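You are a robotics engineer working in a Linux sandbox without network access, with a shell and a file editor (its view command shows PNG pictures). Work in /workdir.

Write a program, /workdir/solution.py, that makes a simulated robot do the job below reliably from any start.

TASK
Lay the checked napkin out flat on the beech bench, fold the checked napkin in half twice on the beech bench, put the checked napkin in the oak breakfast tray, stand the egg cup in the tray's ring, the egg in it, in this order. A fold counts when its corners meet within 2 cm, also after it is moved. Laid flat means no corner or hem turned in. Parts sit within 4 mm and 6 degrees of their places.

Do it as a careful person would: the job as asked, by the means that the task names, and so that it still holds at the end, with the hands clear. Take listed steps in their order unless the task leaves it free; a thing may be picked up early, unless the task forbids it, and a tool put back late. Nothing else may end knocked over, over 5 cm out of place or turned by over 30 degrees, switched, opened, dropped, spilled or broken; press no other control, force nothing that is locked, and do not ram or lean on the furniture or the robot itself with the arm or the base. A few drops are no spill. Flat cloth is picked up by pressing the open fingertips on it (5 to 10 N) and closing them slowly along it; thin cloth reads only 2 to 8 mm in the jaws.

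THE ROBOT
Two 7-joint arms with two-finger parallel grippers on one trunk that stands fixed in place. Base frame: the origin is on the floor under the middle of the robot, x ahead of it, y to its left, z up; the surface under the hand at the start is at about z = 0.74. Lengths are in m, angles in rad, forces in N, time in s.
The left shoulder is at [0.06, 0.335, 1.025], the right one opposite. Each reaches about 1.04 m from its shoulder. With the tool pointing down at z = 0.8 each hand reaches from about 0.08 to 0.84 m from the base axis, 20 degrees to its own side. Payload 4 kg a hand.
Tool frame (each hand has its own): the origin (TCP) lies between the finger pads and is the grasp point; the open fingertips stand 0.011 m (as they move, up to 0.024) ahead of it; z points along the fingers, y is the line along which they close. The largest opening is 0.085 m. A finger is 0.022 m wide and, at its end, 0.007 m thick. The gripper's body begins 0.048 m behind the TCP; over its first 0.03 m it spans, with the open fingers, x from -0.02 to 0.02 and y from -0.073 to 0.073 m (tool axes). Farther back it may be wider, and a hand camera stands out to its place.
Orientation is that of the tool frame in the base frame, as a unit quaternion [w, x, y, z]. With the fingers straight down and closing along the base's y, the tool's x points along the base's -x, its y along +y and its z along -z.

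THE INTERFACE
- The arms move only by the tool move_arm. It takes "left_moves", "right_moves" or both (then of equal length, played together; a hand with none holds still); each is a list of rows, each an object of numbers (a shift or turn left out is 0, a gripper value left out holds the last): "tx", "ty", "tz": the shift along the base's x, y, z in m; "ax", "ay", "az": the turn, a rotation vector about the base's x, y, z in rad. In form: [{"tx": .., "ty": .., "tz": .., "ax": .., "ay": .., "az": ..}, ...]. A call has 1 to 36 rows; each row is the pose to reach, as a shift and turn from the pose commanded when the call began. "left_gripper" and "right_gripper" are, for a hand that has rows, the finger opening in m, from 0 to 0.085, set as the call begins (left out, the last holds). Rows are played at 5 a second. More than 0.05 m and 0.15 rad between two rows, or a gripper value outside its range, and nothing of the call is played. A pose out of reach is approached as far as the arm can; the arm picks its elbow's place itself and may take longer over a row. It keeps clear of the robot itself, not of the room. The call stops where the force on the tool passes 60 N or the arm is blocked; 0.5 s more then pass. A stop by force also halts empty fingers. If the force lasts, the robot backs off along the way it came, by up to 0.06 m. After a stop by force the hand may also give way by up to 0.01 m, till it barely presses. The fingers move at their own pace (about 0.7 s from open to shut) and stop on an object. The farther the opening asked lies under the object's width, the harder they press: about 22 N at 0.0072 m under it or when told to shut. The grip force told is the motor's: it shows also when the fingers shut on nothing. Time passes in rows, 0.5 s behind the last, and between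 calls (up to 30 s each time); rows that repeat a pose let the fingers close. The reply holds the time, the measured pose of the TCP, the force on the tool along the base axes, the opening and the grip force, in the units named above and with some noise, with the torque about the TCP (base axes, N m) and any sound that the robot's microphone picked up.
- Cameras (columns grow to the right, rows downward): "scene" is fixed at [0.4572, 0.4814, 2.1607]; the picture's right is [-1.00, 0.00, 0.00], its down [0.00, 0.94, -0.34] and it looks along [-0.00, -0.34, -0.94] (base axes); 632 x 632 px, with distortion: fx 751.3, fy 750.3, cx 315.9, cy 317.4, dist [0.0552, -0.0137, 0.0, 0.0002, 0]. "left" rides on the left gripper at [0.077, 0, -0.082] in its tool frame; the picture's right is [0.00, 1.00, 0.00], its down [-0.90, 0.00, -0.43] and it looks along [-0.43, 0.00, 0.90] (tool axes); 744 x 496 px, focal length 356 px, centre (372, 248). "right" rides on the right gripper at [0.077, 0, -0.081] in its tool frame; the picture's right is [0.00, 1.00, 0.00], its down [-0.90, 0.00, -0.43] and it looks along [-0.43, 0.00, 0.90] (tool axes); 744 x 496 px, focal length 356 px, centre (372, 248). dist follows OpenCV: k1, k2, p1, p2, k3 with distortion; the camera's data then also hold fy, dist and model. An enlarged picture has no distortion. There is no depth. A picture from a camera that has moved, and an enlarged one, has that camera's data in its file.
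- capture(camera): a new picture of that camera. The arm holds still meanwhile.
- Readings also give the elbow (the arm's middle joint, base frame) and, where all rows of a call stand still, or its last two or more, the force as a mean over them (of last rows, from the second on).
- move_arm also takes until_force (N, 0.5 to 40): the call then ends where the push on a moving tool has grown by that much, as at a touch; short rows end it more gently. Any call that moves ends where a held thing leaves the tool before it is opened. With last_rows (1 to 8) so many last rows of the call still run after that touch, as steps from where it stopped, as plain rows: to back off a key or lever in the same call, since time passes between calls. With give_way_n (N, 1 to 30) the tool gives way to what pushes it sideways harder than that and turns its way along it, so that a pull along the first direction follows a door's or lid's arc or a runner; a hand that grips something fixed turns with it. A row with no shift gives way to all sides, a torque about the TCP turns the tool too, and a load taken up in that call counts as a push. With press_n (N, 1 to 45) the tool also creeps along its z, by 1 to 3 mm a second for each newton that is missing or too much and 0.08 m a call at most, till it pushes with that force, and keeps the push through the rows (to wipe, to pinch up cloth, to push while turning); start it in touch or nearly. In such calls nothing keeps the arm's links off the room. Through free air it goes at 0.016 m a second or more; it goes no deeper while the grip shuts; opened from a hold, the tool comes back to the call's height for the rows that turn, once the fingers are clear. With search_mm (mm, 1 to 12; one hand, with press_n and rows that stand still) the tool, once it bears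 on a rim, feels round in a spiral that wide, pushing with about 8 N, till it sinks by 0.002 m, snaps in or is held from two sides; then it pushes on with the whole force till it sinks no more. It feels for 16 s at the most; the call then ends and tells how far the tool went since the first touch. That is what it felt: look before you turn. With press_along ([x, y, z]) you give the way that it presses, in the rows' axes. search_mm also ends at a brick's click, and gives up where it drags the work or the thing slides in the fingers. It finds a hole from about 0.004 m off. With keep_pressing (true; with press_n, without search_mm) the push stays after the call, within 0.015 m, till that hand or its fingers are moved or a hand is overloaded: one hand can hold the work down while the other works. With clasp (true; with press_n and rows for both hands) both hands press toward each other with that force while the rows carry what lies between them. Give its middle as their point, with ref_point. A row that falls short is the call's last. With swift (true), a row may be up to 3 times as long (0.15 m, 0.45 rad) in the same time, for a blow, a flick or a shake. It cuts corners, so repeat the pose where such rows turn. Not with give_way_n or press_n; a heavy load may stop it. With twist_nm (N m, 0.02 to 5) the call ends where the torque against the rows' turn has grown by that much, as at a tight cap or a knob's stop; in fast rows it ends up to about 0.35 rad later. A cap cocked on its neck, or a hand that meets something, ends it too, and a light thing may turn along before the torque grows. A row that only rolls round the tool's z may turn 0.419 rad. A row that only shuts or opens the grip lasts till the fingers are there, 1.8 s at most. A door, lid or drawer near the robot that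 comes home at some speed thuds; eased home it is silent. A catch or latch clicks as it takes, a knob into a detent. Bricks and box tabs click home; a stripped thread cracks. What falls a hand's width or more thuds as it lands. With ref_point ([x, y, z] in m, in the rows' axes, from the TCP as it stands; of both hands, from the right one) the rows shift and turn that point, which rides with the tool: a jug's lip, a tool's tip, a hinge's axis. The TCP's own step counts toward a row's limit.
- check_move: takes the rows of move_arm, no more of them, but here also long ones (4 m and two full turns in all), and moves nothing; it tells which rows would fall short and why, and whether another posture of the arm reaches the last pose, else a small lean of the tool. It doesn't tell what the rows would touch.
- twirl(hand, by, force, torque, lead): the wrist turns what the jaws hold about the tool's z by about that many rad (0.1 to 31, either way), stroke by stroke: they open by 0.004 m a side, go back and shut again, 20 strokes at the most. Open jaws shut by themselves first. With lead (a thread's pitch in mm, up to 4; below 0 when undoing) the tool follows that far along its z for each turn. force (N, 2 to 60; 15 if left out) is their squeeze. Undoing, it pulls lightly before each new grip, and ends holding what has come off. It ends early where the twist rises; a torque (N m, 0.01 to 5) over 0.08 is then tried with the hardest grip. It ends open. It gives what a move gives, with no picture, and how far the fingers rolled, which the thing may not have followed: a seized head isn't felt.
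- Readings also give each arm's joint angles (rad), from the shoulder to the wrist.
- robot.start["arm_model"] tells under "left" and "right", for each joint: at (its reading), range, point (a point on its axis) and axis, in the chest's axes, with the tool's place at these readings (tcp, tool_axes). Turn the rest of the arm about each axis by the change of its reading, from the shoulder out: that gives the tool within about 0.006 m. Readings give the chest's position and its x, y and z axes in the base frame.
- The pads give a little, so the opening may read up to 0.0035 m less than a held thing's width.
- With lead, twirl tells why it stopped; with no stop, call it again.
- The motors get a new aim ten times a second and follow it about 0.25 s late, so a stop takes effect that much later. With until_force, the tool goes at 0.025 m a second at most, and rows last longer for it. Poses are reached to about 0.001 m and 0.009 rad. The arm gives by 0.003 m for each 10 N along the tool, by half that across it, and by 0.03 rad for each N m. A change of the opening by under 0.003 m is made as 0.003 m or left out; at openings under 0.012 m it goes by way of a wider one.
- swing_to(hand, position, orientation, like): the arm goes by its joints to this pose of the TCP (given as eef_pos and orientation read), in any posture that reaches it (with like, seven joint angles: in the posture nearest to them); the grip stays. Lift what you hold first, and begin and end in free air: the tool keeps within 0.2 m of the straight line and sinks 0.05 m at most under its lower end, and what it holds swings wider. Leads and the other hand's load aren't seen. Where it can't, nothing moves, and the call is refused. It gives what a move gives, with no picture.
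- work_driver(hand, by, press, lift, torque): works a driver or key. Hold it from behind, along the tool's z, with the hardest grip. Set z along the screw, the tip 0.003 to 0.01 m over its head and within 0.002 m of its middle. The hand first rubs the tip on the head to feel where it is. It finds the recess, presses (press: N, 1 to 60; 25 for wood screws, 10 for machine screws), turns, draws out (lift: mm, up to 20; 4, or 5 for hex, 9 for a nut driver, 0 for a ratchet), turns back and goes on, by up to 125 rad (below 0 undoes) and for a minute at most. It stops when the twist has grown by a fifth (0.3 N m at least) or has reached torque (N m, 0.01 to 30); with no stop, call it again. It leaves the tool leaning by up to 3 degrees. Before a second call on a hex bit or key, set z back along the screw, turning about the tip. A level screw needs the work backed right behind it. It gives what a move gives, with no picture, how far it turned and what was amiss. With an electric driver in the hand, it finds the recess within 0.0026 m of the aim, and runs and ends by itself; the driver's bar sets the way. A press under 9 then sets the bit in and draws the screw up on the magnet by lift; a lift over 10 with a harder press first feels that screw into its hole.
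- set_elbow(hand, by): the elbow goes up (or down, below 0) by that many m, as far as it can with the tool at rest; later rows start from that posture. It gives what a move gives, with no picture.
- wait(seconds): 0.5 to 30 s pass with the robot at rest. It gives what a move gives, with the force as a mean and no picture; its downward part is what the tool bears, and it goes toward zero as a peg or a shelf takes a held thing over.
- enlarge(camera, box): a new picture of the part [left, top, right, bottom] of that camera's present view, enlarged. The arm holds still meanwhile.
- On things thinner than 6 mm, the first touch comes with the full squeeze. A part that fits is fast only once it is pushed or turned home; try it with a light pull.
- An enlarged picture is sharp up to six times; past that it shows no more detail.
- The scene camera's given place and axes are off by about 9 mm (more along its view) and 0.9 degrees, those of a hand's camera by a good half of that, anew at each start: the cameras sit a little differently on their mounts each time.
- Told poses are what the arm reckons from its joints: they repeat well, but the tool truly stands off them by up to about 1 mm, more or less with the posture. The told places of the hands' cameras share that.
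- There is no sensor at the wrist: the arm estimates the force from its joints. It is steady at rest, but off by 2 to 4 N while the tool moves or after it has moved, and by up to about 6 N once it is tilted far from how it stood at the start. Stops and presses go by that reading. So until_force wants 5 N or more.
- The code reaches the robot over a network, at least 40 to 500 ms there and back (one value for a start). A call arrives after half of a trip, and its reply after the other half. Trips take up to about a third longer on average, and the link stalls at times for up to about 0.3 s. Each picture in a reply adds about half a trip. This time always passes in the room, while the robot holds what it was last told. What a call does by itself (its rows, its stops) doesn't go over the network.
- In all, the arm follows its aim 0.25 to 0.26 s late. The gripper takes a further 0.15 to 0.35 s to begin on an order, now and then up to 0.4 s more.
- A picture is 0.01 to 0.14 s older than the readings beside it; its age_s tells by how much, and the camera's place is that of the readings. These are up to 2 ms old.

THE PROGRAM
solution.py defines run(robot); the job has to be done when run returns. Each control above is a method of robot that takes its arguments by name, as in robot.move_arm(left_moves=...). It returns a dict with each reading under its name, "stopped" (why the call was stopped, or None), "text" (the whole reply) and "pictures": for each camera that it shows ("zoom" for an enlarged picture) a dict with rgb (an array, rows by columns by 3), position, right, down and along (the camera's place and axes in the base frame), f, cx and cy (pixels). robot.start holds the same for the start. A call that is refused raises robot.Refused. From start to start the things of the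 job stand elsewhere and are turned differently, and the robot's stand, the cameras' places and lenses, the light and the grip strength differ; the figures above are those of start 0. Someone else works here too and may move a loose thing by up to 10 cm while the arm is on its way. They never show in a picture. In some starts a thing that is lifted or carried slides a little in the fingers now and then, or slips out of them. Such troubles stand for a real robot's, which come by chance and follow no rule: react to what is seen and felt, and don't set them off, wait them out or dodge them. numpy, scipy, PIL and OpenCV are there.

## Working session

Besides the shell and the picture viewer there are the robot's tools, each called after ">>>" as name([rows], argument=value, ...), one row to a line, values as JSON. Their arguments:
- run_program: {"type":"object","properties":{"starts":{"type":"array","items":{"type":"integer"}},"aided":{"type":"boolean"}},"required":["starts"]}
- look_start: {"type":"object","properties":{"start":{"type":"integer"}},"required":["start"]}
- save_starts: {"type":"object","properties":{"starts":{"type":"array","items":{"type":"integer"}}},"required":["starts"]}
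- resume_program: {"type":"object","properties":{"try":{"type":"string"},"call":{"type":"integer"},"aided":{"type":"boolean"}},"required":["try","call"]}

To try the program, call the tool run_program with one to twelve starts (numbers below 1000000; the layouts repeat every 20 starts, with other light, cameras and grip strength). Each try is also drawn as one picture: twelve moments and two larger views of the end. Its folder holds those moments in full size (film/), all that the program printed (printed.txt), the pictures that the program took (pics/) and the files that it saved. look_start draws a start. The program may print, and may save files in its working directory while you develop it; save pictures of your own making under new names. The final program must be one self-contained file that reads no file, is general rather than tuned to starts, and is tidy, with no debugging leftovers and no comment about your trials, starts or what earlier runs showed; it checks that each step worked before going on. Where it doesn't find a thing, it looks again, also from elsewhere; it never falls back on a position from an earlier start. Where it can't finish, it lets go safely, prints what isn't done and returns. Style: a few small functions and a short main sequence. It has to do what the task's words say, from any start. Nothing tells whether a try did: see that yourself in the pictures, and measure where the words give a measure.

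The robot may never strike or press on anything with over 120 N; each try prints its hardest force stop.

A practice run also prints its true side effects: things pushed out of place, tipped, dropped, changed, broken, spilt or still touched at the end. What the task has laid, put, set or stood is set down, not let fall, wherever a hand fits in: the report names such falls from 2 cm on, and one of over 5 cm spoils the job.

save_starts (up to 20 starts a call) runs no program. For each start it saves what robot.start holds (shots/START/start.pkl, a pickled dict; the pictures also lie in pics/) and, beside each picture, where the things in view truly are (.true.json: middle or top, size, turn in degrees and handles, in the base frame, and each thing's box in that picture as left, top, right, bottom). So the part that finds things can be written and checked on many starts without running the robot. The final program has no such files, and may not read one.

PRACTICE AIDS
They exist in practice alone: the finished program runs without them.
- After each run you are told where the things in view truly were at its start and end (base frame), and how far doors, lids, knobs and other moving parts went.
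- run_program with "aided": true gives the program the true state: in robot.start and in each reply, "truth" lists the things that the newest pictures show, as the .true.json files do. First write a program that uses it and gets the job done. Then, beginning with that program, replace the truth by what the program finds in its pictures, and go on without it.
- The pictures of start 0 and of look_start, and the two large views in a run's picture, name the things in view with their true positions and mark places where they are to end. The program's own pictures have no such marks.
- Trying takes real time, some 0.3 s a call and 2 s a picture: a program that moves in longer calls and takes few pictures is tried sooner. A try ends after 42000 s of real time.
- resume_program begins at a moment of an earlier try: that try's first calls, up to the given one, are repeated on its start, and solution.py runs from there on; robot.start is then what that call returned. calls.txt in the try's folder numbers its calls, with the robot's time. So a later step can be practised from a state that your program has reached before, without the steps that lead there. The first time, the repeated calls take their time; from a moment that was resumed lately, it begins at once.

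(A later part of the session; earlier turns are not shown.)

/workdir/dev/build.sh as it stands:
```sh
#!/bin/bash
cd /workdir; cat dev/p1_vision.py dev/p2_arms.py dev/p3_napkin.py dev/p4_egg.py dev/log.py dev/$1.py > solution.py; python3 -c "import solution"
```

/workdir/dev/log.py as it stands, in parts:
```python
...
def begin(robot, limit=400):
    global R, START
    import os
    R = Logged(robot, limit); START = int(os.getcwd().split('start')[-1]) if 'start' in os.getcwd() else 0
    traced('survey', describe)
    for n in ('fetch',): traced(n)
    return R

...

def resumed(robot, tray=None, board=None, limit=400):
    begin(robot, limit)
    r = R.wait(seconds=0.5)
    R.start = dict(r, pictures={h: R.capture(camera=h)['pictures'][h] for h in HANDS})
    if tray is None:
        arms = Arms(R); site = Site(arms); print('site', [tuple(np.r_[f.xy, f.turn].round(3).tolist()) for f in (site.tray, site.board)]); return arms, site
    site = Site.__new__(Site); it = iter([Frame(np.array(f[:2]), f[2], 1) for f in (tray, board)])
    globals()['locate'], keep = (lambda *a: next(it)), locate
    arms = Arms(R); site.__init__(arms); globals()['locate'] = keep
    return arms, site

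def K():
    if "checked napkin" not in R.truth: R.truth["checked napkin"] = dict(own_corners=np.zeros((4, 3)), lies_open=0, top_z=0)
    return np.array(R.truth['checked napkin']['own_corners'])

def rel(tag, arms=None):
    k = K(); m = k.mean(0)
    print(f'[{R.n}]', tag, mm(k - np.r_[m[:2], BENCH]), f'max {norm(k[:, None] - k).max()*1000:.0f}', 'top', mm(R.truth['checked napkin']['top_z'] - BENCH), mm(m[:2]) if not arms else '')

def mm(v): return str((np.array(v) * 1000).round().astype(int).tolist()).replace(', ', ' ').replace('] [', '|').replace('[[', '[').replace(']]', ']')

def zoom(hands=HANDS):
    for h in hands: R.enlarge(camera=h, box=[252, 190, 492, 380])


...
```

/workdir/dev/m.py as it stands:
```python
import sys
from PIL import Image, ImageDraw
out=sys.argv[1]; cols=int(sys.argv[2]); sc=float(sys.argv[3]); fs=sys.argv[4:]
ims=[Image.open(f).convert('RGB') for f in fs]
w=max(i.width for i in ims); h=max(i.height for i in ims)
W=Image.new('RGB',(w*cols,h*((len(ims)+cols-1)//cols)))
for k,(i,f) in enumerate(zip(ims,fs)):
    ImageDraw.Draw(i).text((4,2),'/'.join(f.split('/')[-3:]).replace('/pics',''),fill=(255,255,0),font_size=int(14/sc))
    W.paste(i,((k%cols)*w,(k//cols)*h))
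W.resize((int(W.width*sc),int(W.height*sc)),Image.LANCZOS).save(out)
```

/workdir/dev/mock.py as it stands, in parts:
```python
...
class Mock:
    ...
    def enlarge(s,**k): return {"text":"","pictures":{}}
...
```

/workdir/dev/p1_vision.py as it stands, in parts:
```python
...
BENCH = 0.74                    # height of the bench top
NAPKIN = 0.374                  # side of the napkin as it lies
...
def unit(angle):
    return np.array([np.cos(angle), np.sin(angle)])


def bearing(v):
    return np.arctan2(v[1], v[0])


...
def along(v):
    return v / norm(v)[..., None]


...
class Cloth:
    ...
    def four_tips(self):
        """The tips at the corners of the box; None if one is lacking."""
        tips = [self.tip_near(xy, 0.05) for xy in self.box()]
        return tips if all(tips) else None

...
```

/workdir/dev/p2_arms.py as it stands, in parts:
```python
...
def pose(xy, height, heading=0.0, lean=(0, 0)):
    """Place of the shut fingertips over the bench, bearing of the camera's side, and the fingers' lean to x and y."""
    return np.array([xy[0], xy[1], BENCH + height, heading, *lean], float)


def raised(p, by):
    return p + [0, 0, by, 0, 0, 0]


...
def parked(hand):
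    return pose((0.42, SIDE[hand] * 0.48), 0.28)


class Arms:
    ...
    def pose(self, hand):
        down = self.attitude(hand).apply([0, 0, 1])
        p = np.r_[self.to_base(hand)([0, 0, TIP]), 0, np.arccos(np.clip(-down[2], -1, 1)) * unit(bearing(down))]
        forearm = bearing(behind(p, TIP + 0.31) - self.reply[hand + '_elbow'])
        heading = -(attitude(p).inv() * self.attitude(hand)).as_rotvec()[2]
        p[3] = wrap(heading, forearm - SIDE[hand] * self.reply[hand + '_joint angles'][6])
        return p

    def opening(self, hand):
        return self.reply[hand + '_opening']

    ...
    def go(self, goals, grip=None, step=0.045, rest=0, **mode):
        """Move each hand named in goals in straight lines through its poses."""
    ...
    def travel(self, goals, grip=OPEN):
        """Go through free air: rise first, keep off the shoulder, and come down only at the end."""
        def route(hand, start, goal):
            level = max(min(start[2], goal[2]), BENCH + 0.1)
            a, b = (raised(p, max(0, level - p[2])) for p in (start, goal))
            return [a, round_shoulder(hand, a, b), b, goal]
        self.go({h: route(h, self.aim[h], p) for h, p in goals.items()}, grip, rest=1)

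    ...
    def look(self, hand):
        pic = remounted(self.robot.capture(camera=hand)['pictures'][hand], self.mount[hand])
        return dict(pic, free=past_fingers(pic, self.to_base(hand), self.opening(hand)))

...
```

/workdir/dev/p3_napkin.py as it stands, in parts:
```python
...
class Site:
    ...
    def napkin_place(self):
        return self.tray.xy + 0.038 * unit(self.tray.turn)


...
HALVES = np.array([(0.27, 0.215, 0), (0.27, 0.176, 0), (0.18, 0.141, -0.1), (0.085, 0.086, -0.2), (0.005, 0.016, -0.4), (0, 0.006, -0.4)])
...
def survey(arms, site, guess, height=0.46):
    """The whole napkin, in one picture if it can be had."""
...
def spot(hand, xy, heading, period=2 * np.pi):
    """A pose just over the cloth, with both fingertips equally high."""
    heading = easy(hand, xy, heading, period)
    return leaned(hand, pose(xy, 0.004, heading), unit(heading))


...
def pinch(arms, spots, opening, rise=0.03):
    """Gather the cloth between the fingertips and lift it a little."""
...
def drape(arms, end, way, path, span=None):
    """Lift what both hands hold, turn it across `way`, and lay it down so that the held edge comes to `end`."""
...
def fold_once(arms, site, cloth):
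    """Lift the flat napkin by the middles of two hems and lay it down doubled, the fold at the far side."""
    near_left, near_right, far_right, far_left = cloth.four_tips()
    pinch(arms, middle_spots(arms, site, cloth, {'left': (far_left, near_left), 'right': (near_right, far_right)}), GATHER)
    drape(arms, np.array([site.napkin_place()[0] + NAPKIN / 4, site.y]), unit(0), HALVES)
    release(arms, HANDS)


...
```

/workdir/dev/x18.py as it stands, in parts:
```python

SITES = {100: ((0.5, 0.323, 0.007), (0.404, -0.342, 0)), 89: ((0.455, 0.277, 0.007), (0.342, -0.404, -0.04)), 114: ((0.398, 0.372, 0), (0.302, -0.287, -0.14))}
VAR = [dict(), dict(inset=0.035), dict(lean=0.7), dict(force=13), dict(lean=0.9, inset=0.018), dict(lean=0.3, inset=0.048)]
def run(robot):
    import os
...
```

View /tmp/a.png

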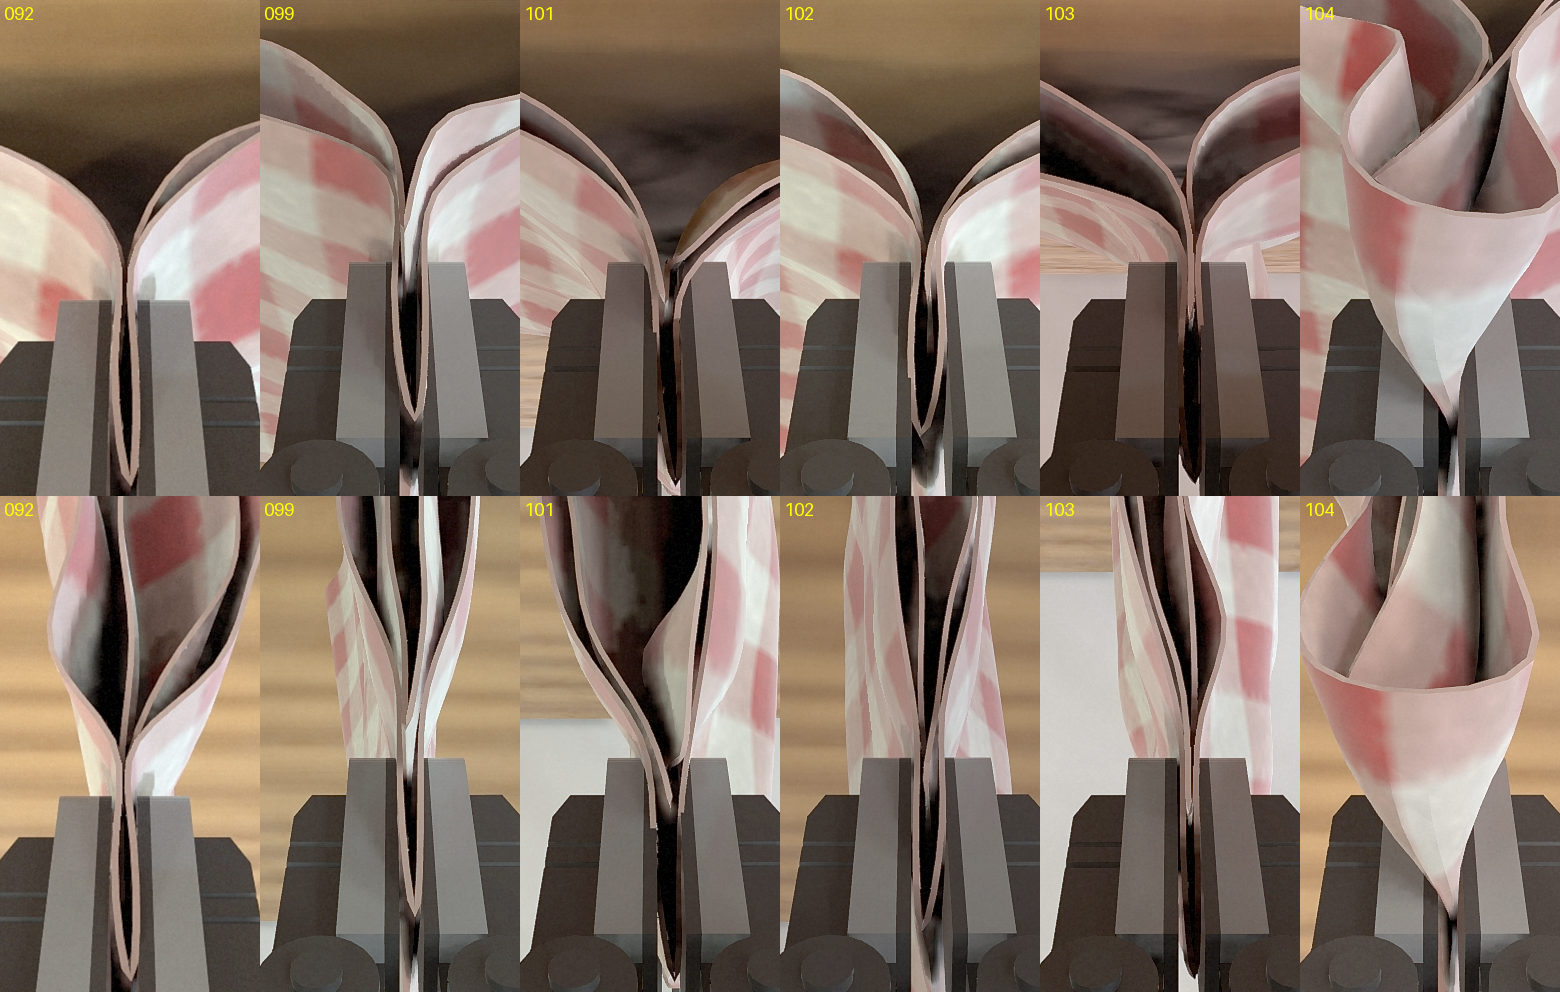

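```bash
cd /workdir; python3 - <<'EOF'
s = open('dev/p3_napkin.py').read()
s = s.replace("the fold at the far side.", "the fold at the near side.").replace("drape(arms, np.array([site.napkin_place()[0] + NAPKIN / 4, site.y]), unit(0), HALVES)", "drape(arms, np.array([0.41, site.y]), unit(np.pi), HALVES)")
open('dev/p3_napkin.py', 'w').write(s)
s = open('dev/log.py').read()
s = s.replace("def resumed(robot, tray=None, board=None, limit=400):\n", "SITES = {100: ((0.5, 0.323, 0.007), (0.404, -0.342, 0)), 89: ((0.455, 0.277, 0.007), (0.342, -0.404, -0.04)), 114: ((0.398, 0.372, 0), (0.302, -0.287, -0.14))}\ndef resumed(robot, tray=None, board=None, limit=400):\n")
s = s.replace("    begin(robot, limit)\n    r = R.wait", "    begin(robot, limit)\n    if tray is None and START in SITES: tray, board = SITES[START]\n    r = R.wait")
open('dev/log.py', 'w').write(s)
EOF
cat > dev/x19.py <<'EOF'

def run(robot):
    arms, site = resumed(robot)
    cloth = survey(arms, site, site.middle)
    if cloth.area > 0.7 * NAPKIN ** 2:
        fold_once(arms, site, cloth)
        cloth = survey(arms, site, np.array([0.5, site.y]), 0.36)
    rel('fold 1')
    nl, nr, fr, fl = cloth.four_tips()
    b, e = along(nl.xy - nr.xy), along(nr.xy - fr.xy)
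    p = spot('left', nr.xy + 0.019 * b - 0.016 * e, bearing(e))
    arms.travel({'left': raised(p, 0.1), 'right': parked('right')})
    pinch(arms, {'left': p}, 0.044); zoom(['left'])
    k = fr.xy
    arms.travel({'right': pose(k + (0, -0.08), 0.14, np.pi / 2, (0, 0.9))})
    print('K', mm(k))
    for s, ahead, h in ((0.15, 0.03, 0.075), (0.09, 0.04, 0.135), (0.0, 0.05, 0.175), (0, 0.055, 0.205), (0, 0.03, 0.22), (0, 0.0, 0.22), (-0.04, 0.0, 0.22)):
        q = pose(k + s * e + ahead * b, h, p[3])
        arms.go({'left': q}, step=0.02, rest=2); arms.look('right')
        print(f'[{R.n}]', mm([s, ahead, h]), mm(K() - np.r_[arms.aim['left'][:2], BENCH]), arms.opening('left'))
        if h > 0.2: R.enlarge(camera='scene', box=[180, 110, 400, 330])
EOF
dev/build.sh x19
```

```text
(no output)
```

>>> resume_program(try="065_start100", call=100, aided=true)

```text
start 100: the program ran to its end; ended at 295 s after 49 calls; force stops 0; side effects: napkin is still touched; picture: runs/105_start100/film.png
truly, at the start (base frame, m): checked napkin middle [0.657, -0.38, 0.758], its own corners [[0.707, -0.352, 0.74], [0.75, -0.432, 0.742], [0.629, -0.442, 0.74], [0.566, -0.248, 0.741]], 27% lying open; beech bench top [0.685, 0.14, 0.74], turned -90.0 degrees; oak breakfast tray top [0.543, 0.32, 0.746], turned -90.0 degrees; egg cup middle [0.405, -0.386, 0.771], turned 0.0 degrees; boiled egg middle [0.405, -0.296, 0.777], turned 0.0 degrees; egg board middle [0.405, -0.341, 0.752], turned 0.0 degrees; oak breakfast tray middle [0.505, 0.32, 0.751], turned -90.0 degrees
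truly, at the end (base frame, m): checked napkin middle [0.608, -0.15, 0.815], its own corners [[0.631, -0.263, 0.847], [0.58, 0.013, 0.741], [0.582, 0.015, 0.742], [0.643, -0.266, 0.85]], 29% lying open; beech bench top [0.685, 0.14, 0.74], turned -90.0 degrees; oak breakfast tray top [0.543, 0.32, 0.746], turned -90.0 degrees; egg cup middle [0.405, -0.386, 0.771], turned 0.0 degrees; boiled egg middle [0.405, -0.296, 0.777], turned 0.0 degrees; egg board middle [0.405, -0.341, 0.752], turned 0.0 degrees
[5] t=227 seen 0.99 m0.83 [369 378 374 373] h0.79 | 1.0 [377 370 375 374] 0.745 [21] t=261 seen 0.51 [21] fold 1 [1 -187 1|-2 187 1|0 187 2|2 -188 2] max 375 top 7 [583 -25]
K [587 -212]
[33] [150 30 75] [133 -42 1|136 332 1|137 332 2|130 -43 3] 0.0031
[35] [90 40 135] [27 -23 5|60 310 1|62 310 2|36 -26 10] 0.0031
[37] [0 50 175] [14 -41 53|-47 271 1|-45 272 2|25 -42 57] 0.0031
[39] [0 55 205] [5 -47 88|-38 245 1|-37 247 2|17 -51 91] 0.0031
[42] [0 30 220] [-10 -43 106|-13 227 1|-12 228 2|0 -49 109] 0.0031
[45] [0 0 220] [-15 -41 108|0 231 1|2 232 2|-5 -48 110] 0.0031
[48] [-40 0 220] [0 -47 106|-46 225 1|-44 227 2|11 -50 109] 0.0031
```

```bash
cd /workdir; python3 dev/m.py /tmp/a.png 4 0.52 $(ls runs/105_start100/pics/*.png | tail -12); ls runs/105_start100/film
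```

```text
00_0s.png
01_19s.png
02_42s.png
03_61s.png
04_84s.png
05_102s.png
06_125s.png
07_152s.png
08_185s.png
09_218s.png
10_261s.png
11_295s.png
```

View /tmp/a.png

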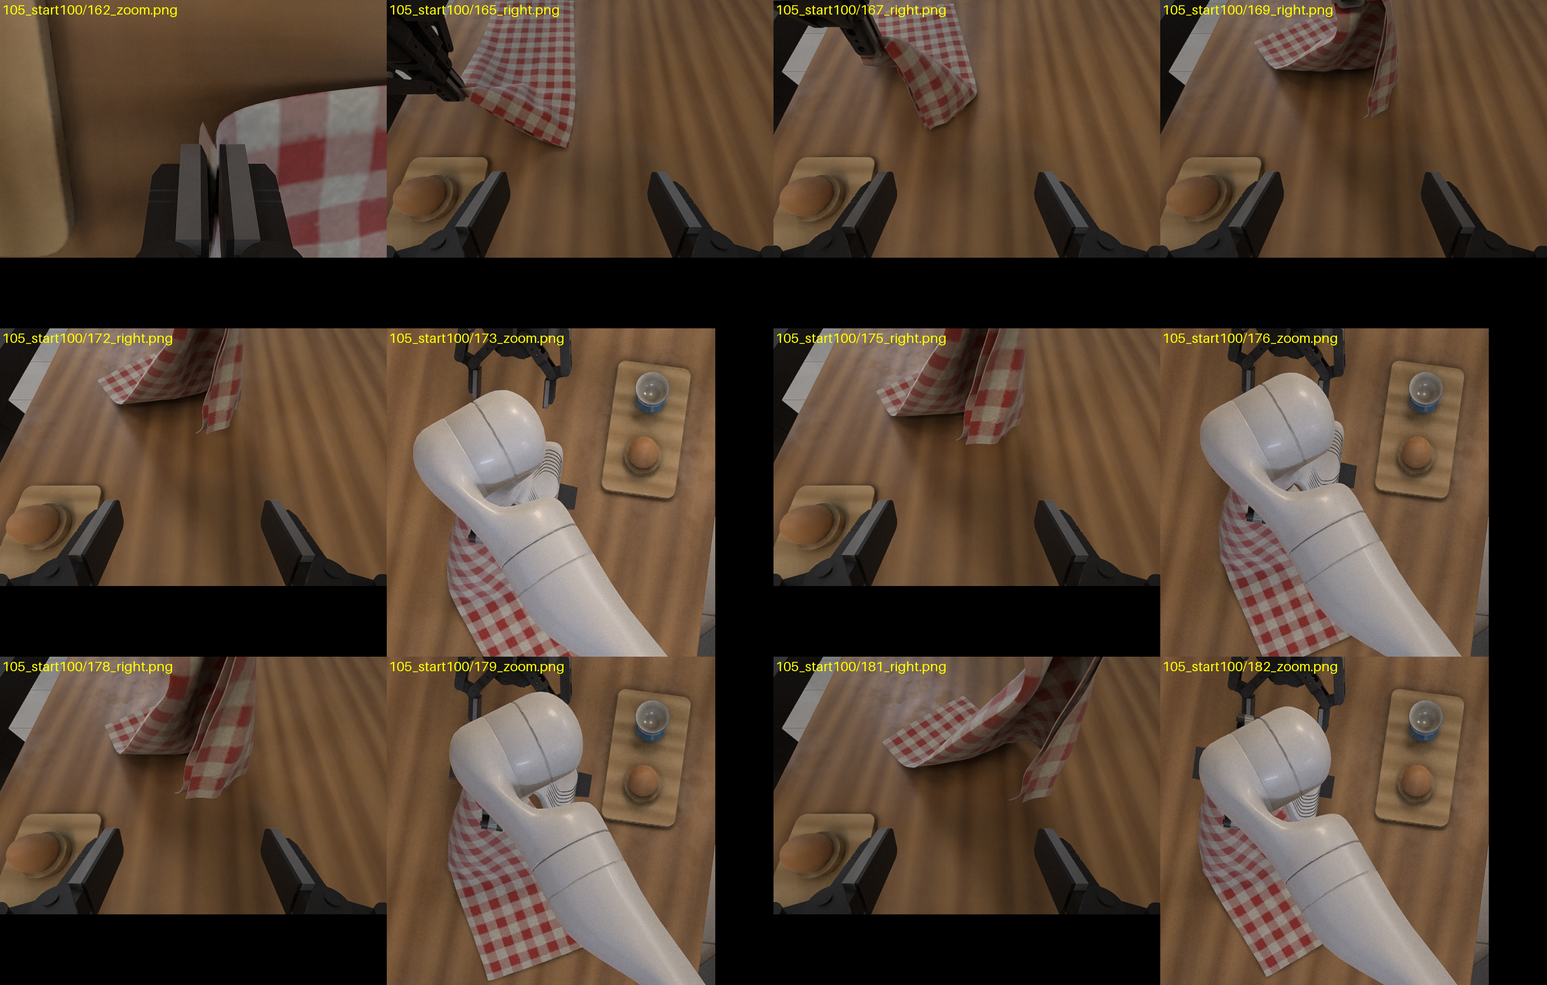

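```bash
cd /workdir; ls; ls dev; wc -l dev/p*.py; cat dev/build.sh; cat dev/log.py
```

```text
__pycache__
dev
pics
runs
shots
solution.py
start0
act1.py
build.sh
cal.py
crop.py
e1.py
e10.py
e11.py
e2.py
e3.py
e4.py
e5.py
e6.py
e7.py
e8.py
e9.py
ids.py
kin.py
last.sh
ld.py
lib0.py
lib1.py
lock
log.py
m.py
mock.py
p1_vision.py
p2_arms.py
p3_napkin.py
p3_old.py
p3_v2.py
p3_v3.py
p4_egg.py
sv.py
t1.py
t2.py
t3.py
t4.py
tops.py
vis.py
x1.py
x10.py
x11.py
x12.py
x13.py
x14.py
x15.py
x16.py
x17.py
x18.py
x19.py
x2.py
x3.py
x4.py
x5.py
x6.py
x7.py
x8.py
x9.py
   359 dev/p1_vision.py
   161 dev/p2_arms.py
   384 dev/p3_napkin.py
   325 dev/p3_old.py
   343 dev/p3_v2.py
   451 dev/p3_v3.py
   132 dev/p4_egg.py
  2155 total
#!/bin/bash
cd /workdir; cat dev/p1_vision.py dev/p2_arms.py dev/p3_napkin.py dev/p4_egg.py dev/log.py dev/$1.py > solution.py; python3 -c "import solution"


# ================= DEV
import time, json, pickle, traceback
class Logged:
    def __init__(s, robot, limit=400):
        s.r = robot; s.start = robot.start; s.Refused = robot.Refused; s.n = 0; s.t0 = time.time(); s.log = open('log.txt', 'w'); s.limit = limit; s.held = False
        s.truth = {t['name'] + ('' if 'centre' in t else ' top'): t for t in robot.start.get('truth') or []}; s.t = robot.start['time_s']; s.tb = s.t
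    def __getattr__(s, name):
        def call(**k):
            if s.t - s.tb > s.limit: raise SystemError('time limit')
            r = getattr(s.r, name)(**k); s.n += 1; s.t = r.get('time_s') or s.t
            extra = [l for l in r['text'].split('\n') if not l.startswith(('left_', 'right_', 'chest', 'time_s', 'left joints', 'right joints', 'stopped in'))]
            fr = [f.name for f in traceback.extract_stack()[:-1] if f.filename.endswith('solution.py') and f.name not in ('play', 'run', 'wrapped')]
            args = {a: (len(v) if isinstance(v, list) and a.endswith('moves') else v) for a, v in k.items()}
            s.log.write(f"[{s.n}] {'>'.join(fr[-3:])} t={s.t} real={time.time()-s.t0:.0f} {args} {(r.get('stopped') or '')[:90]} " + ' | '.join(f"{h[0]} {r[h+'_eef_pos']} F{r[h+'_contact_force']} o{r[h+'_opening']} g{r[h+'_grip_force']} q7 {r[h+'_joint angles'][6]}" for h in HANDS if h+'_eef_pos' in r) + str(extra if 'left_eef_pos' in r and extra else '') + '\n')
            if 'left_eef_pos' in r and (extra or r.get('stopped') and 'seat' not in fr): print(f'  [{s.n}]', fr[-3:], (r.get('stopped') or '')[:70], extra)
            held = any(r.get(h + '_grip_force', 0) > 8 and r[h + '_opening'] > 0.03 for h in HANDS)
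            for t in r.get('truth') or []:
                key = t['name'] + ('' if 'centre' in t else ' top'); old = s.truth.get(key); s.truth[key] = t
                if t['name'] == 'checked napkin': s.log.write(f"      NAPKIN {(np.array(t['own_corners'])*1000).round().astype(int).tolist()} {t['lies_open']} {t['top_z']}\n")
                elif old and 'centre' in t and norm(np.subtract(old['centre'], t['centre'])) > 0.003 and not s.held and not held: print(f'  [{s.n}] MOVED', key, old['centre'], t['centre'], t.get('tilt'))
            s.log.flush(); s.held = held if 'left_eef_pos' in r else s.held
            return r
        return call
    def nap(s, tag=''):
        t = s.truth.get('checked napkin')
        if not t: print(f'[{s.n}] t={s.t}', tag); return
        K = np.array(t['own_corners']); D = norm(K[:, None] - K)
        sides = (norm(K - np.roll(K, 1, 0)) * 1000).round().astype(int).tolist()
        print(f'[{s.n}] t={s.t}', tag, (K * 1000).round().astype(int).tolist(), 'sides', sides, f'max {D.max()*1000:.0f}', t['lies_open'], t['top_z'])

def traced(name, after=None):
    f = globals()[name]
    def wrapped(*a, **k):
        if not after: print('  >', name)
        out = f(*a, **k)
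        if after: after(out)
        return out
    globals()[name] = wrapped

def describe(c):
    tips = c.four_tips(); s = f'seen {c.area/NAPKIN**2:.2f}'
    if tips and c.area > 0.85 * NAPKIN ** 2:
        xy = np.array([t.xy for t in tips]); s += f' m{min(t.match for t in tips):.2f} {(norm(xy-np.roll(xy,-1,0))*1000).round().astype(int).tolist()} h{min(c.hem_match(a,b) for a,b in zip(tips,tips[1:]+tips[:1])):.2f}'
    t = R.truth.get('checked napkin')
    if t and t['lies_open'] > 0.85: k = K(); s += f" | {t['lies_open']} {(norm(k - np.roll(k, 1, 0)) * 1000).round().astype(int).tolist()} {t['top_z']}"
    print(f'[{R.n}] t={R.t:.0f}', s.replace(', ', ' '), end=' ')

def begin(robot, limit=400):
    global R, START
    import os
    R = Logged(robot, limit); START = int(os.getcwd().split('start')[-1]) if 'start' in os.getcwd() else 0
    traced('survey', describe)
    for n in ('fetch',): traced(n)
    return R

def slot():
    import os
    for k in range(200):
        try: os.mkdir(f'/workdir/dev/lock/{k}'); return k
        except FileExistsError: pass

SITES = {100: ((0.5, 0.323, 0.007), (0.404, -0.342, 0)), 89: ((0.455, 0.277, 0.007), (0.342, -0.404, -0.04)), 114: ((0.398, 0.372, 0), (0.302, -0.287, -0.14))}
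def resumed(robot, tray=None, board=None, limit=400):
    begin(robot, limit)
    if tray is None and START in SITES: tray, board = SITES[START]
    r = R.wait(seconds=0.5)
    R.start = dict(r, pictures={h: R.capture(camera=h)['pictures'][h] for h in HANDS})
    if tray is None:
        arms = Arms(R); site = Site(arms); print('site', [tuple(np.r_[f.xy, f.turn].round(3).tolist()) for f in (site.tray, site.board)]); return arms, site
    site = Site.__new__(Site); it = iter([Frame(np.array(f[:2]), f[2], 1) for f in (tray, board)])
    globals()['locate'], keep = (lambda *a: next(it)), locate
    arms = Arms(R); site.__init__(arms); globals()['locate'] = keep
    return arms, site

def K():
    if "checked napkin" not in R.truth: R.truth["checked napkin"] = dict(own_corners=np.zeros((4, 3)), lies_open=0, top_z=0)
    return np.array(R.truth['checked napkin']['own_corners'])

def rel(tag, arms=None):
    k = K(); m = k.mean(0)
    print(f'[{R.n}]', tag, mm(k - np.r_[m[:2], BENCH]), f'max {norm(k[:, None] - k).max()*1000:.0f}', 'top', mm(R.truth['checked napkin']['top_z'] - BENCH), mm(m[:2]) if not arms else '')

def mm(v): return str((np.array(v) * 1000).round().astype(int).tolist()).replace(', ', ' ').replace('] [', '|').replace('[[', '[').replace(']]', ']')

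def zoom(hands=HANDS):
    for h in hands: R.enlarge(camera=h, box=[252, 190, 492, 380])


def tell(tag, arms, K0):
    print(f'[{R.n}]', tag, mm(K() - K0), [arms.opening(h) for h in HANDS])
```

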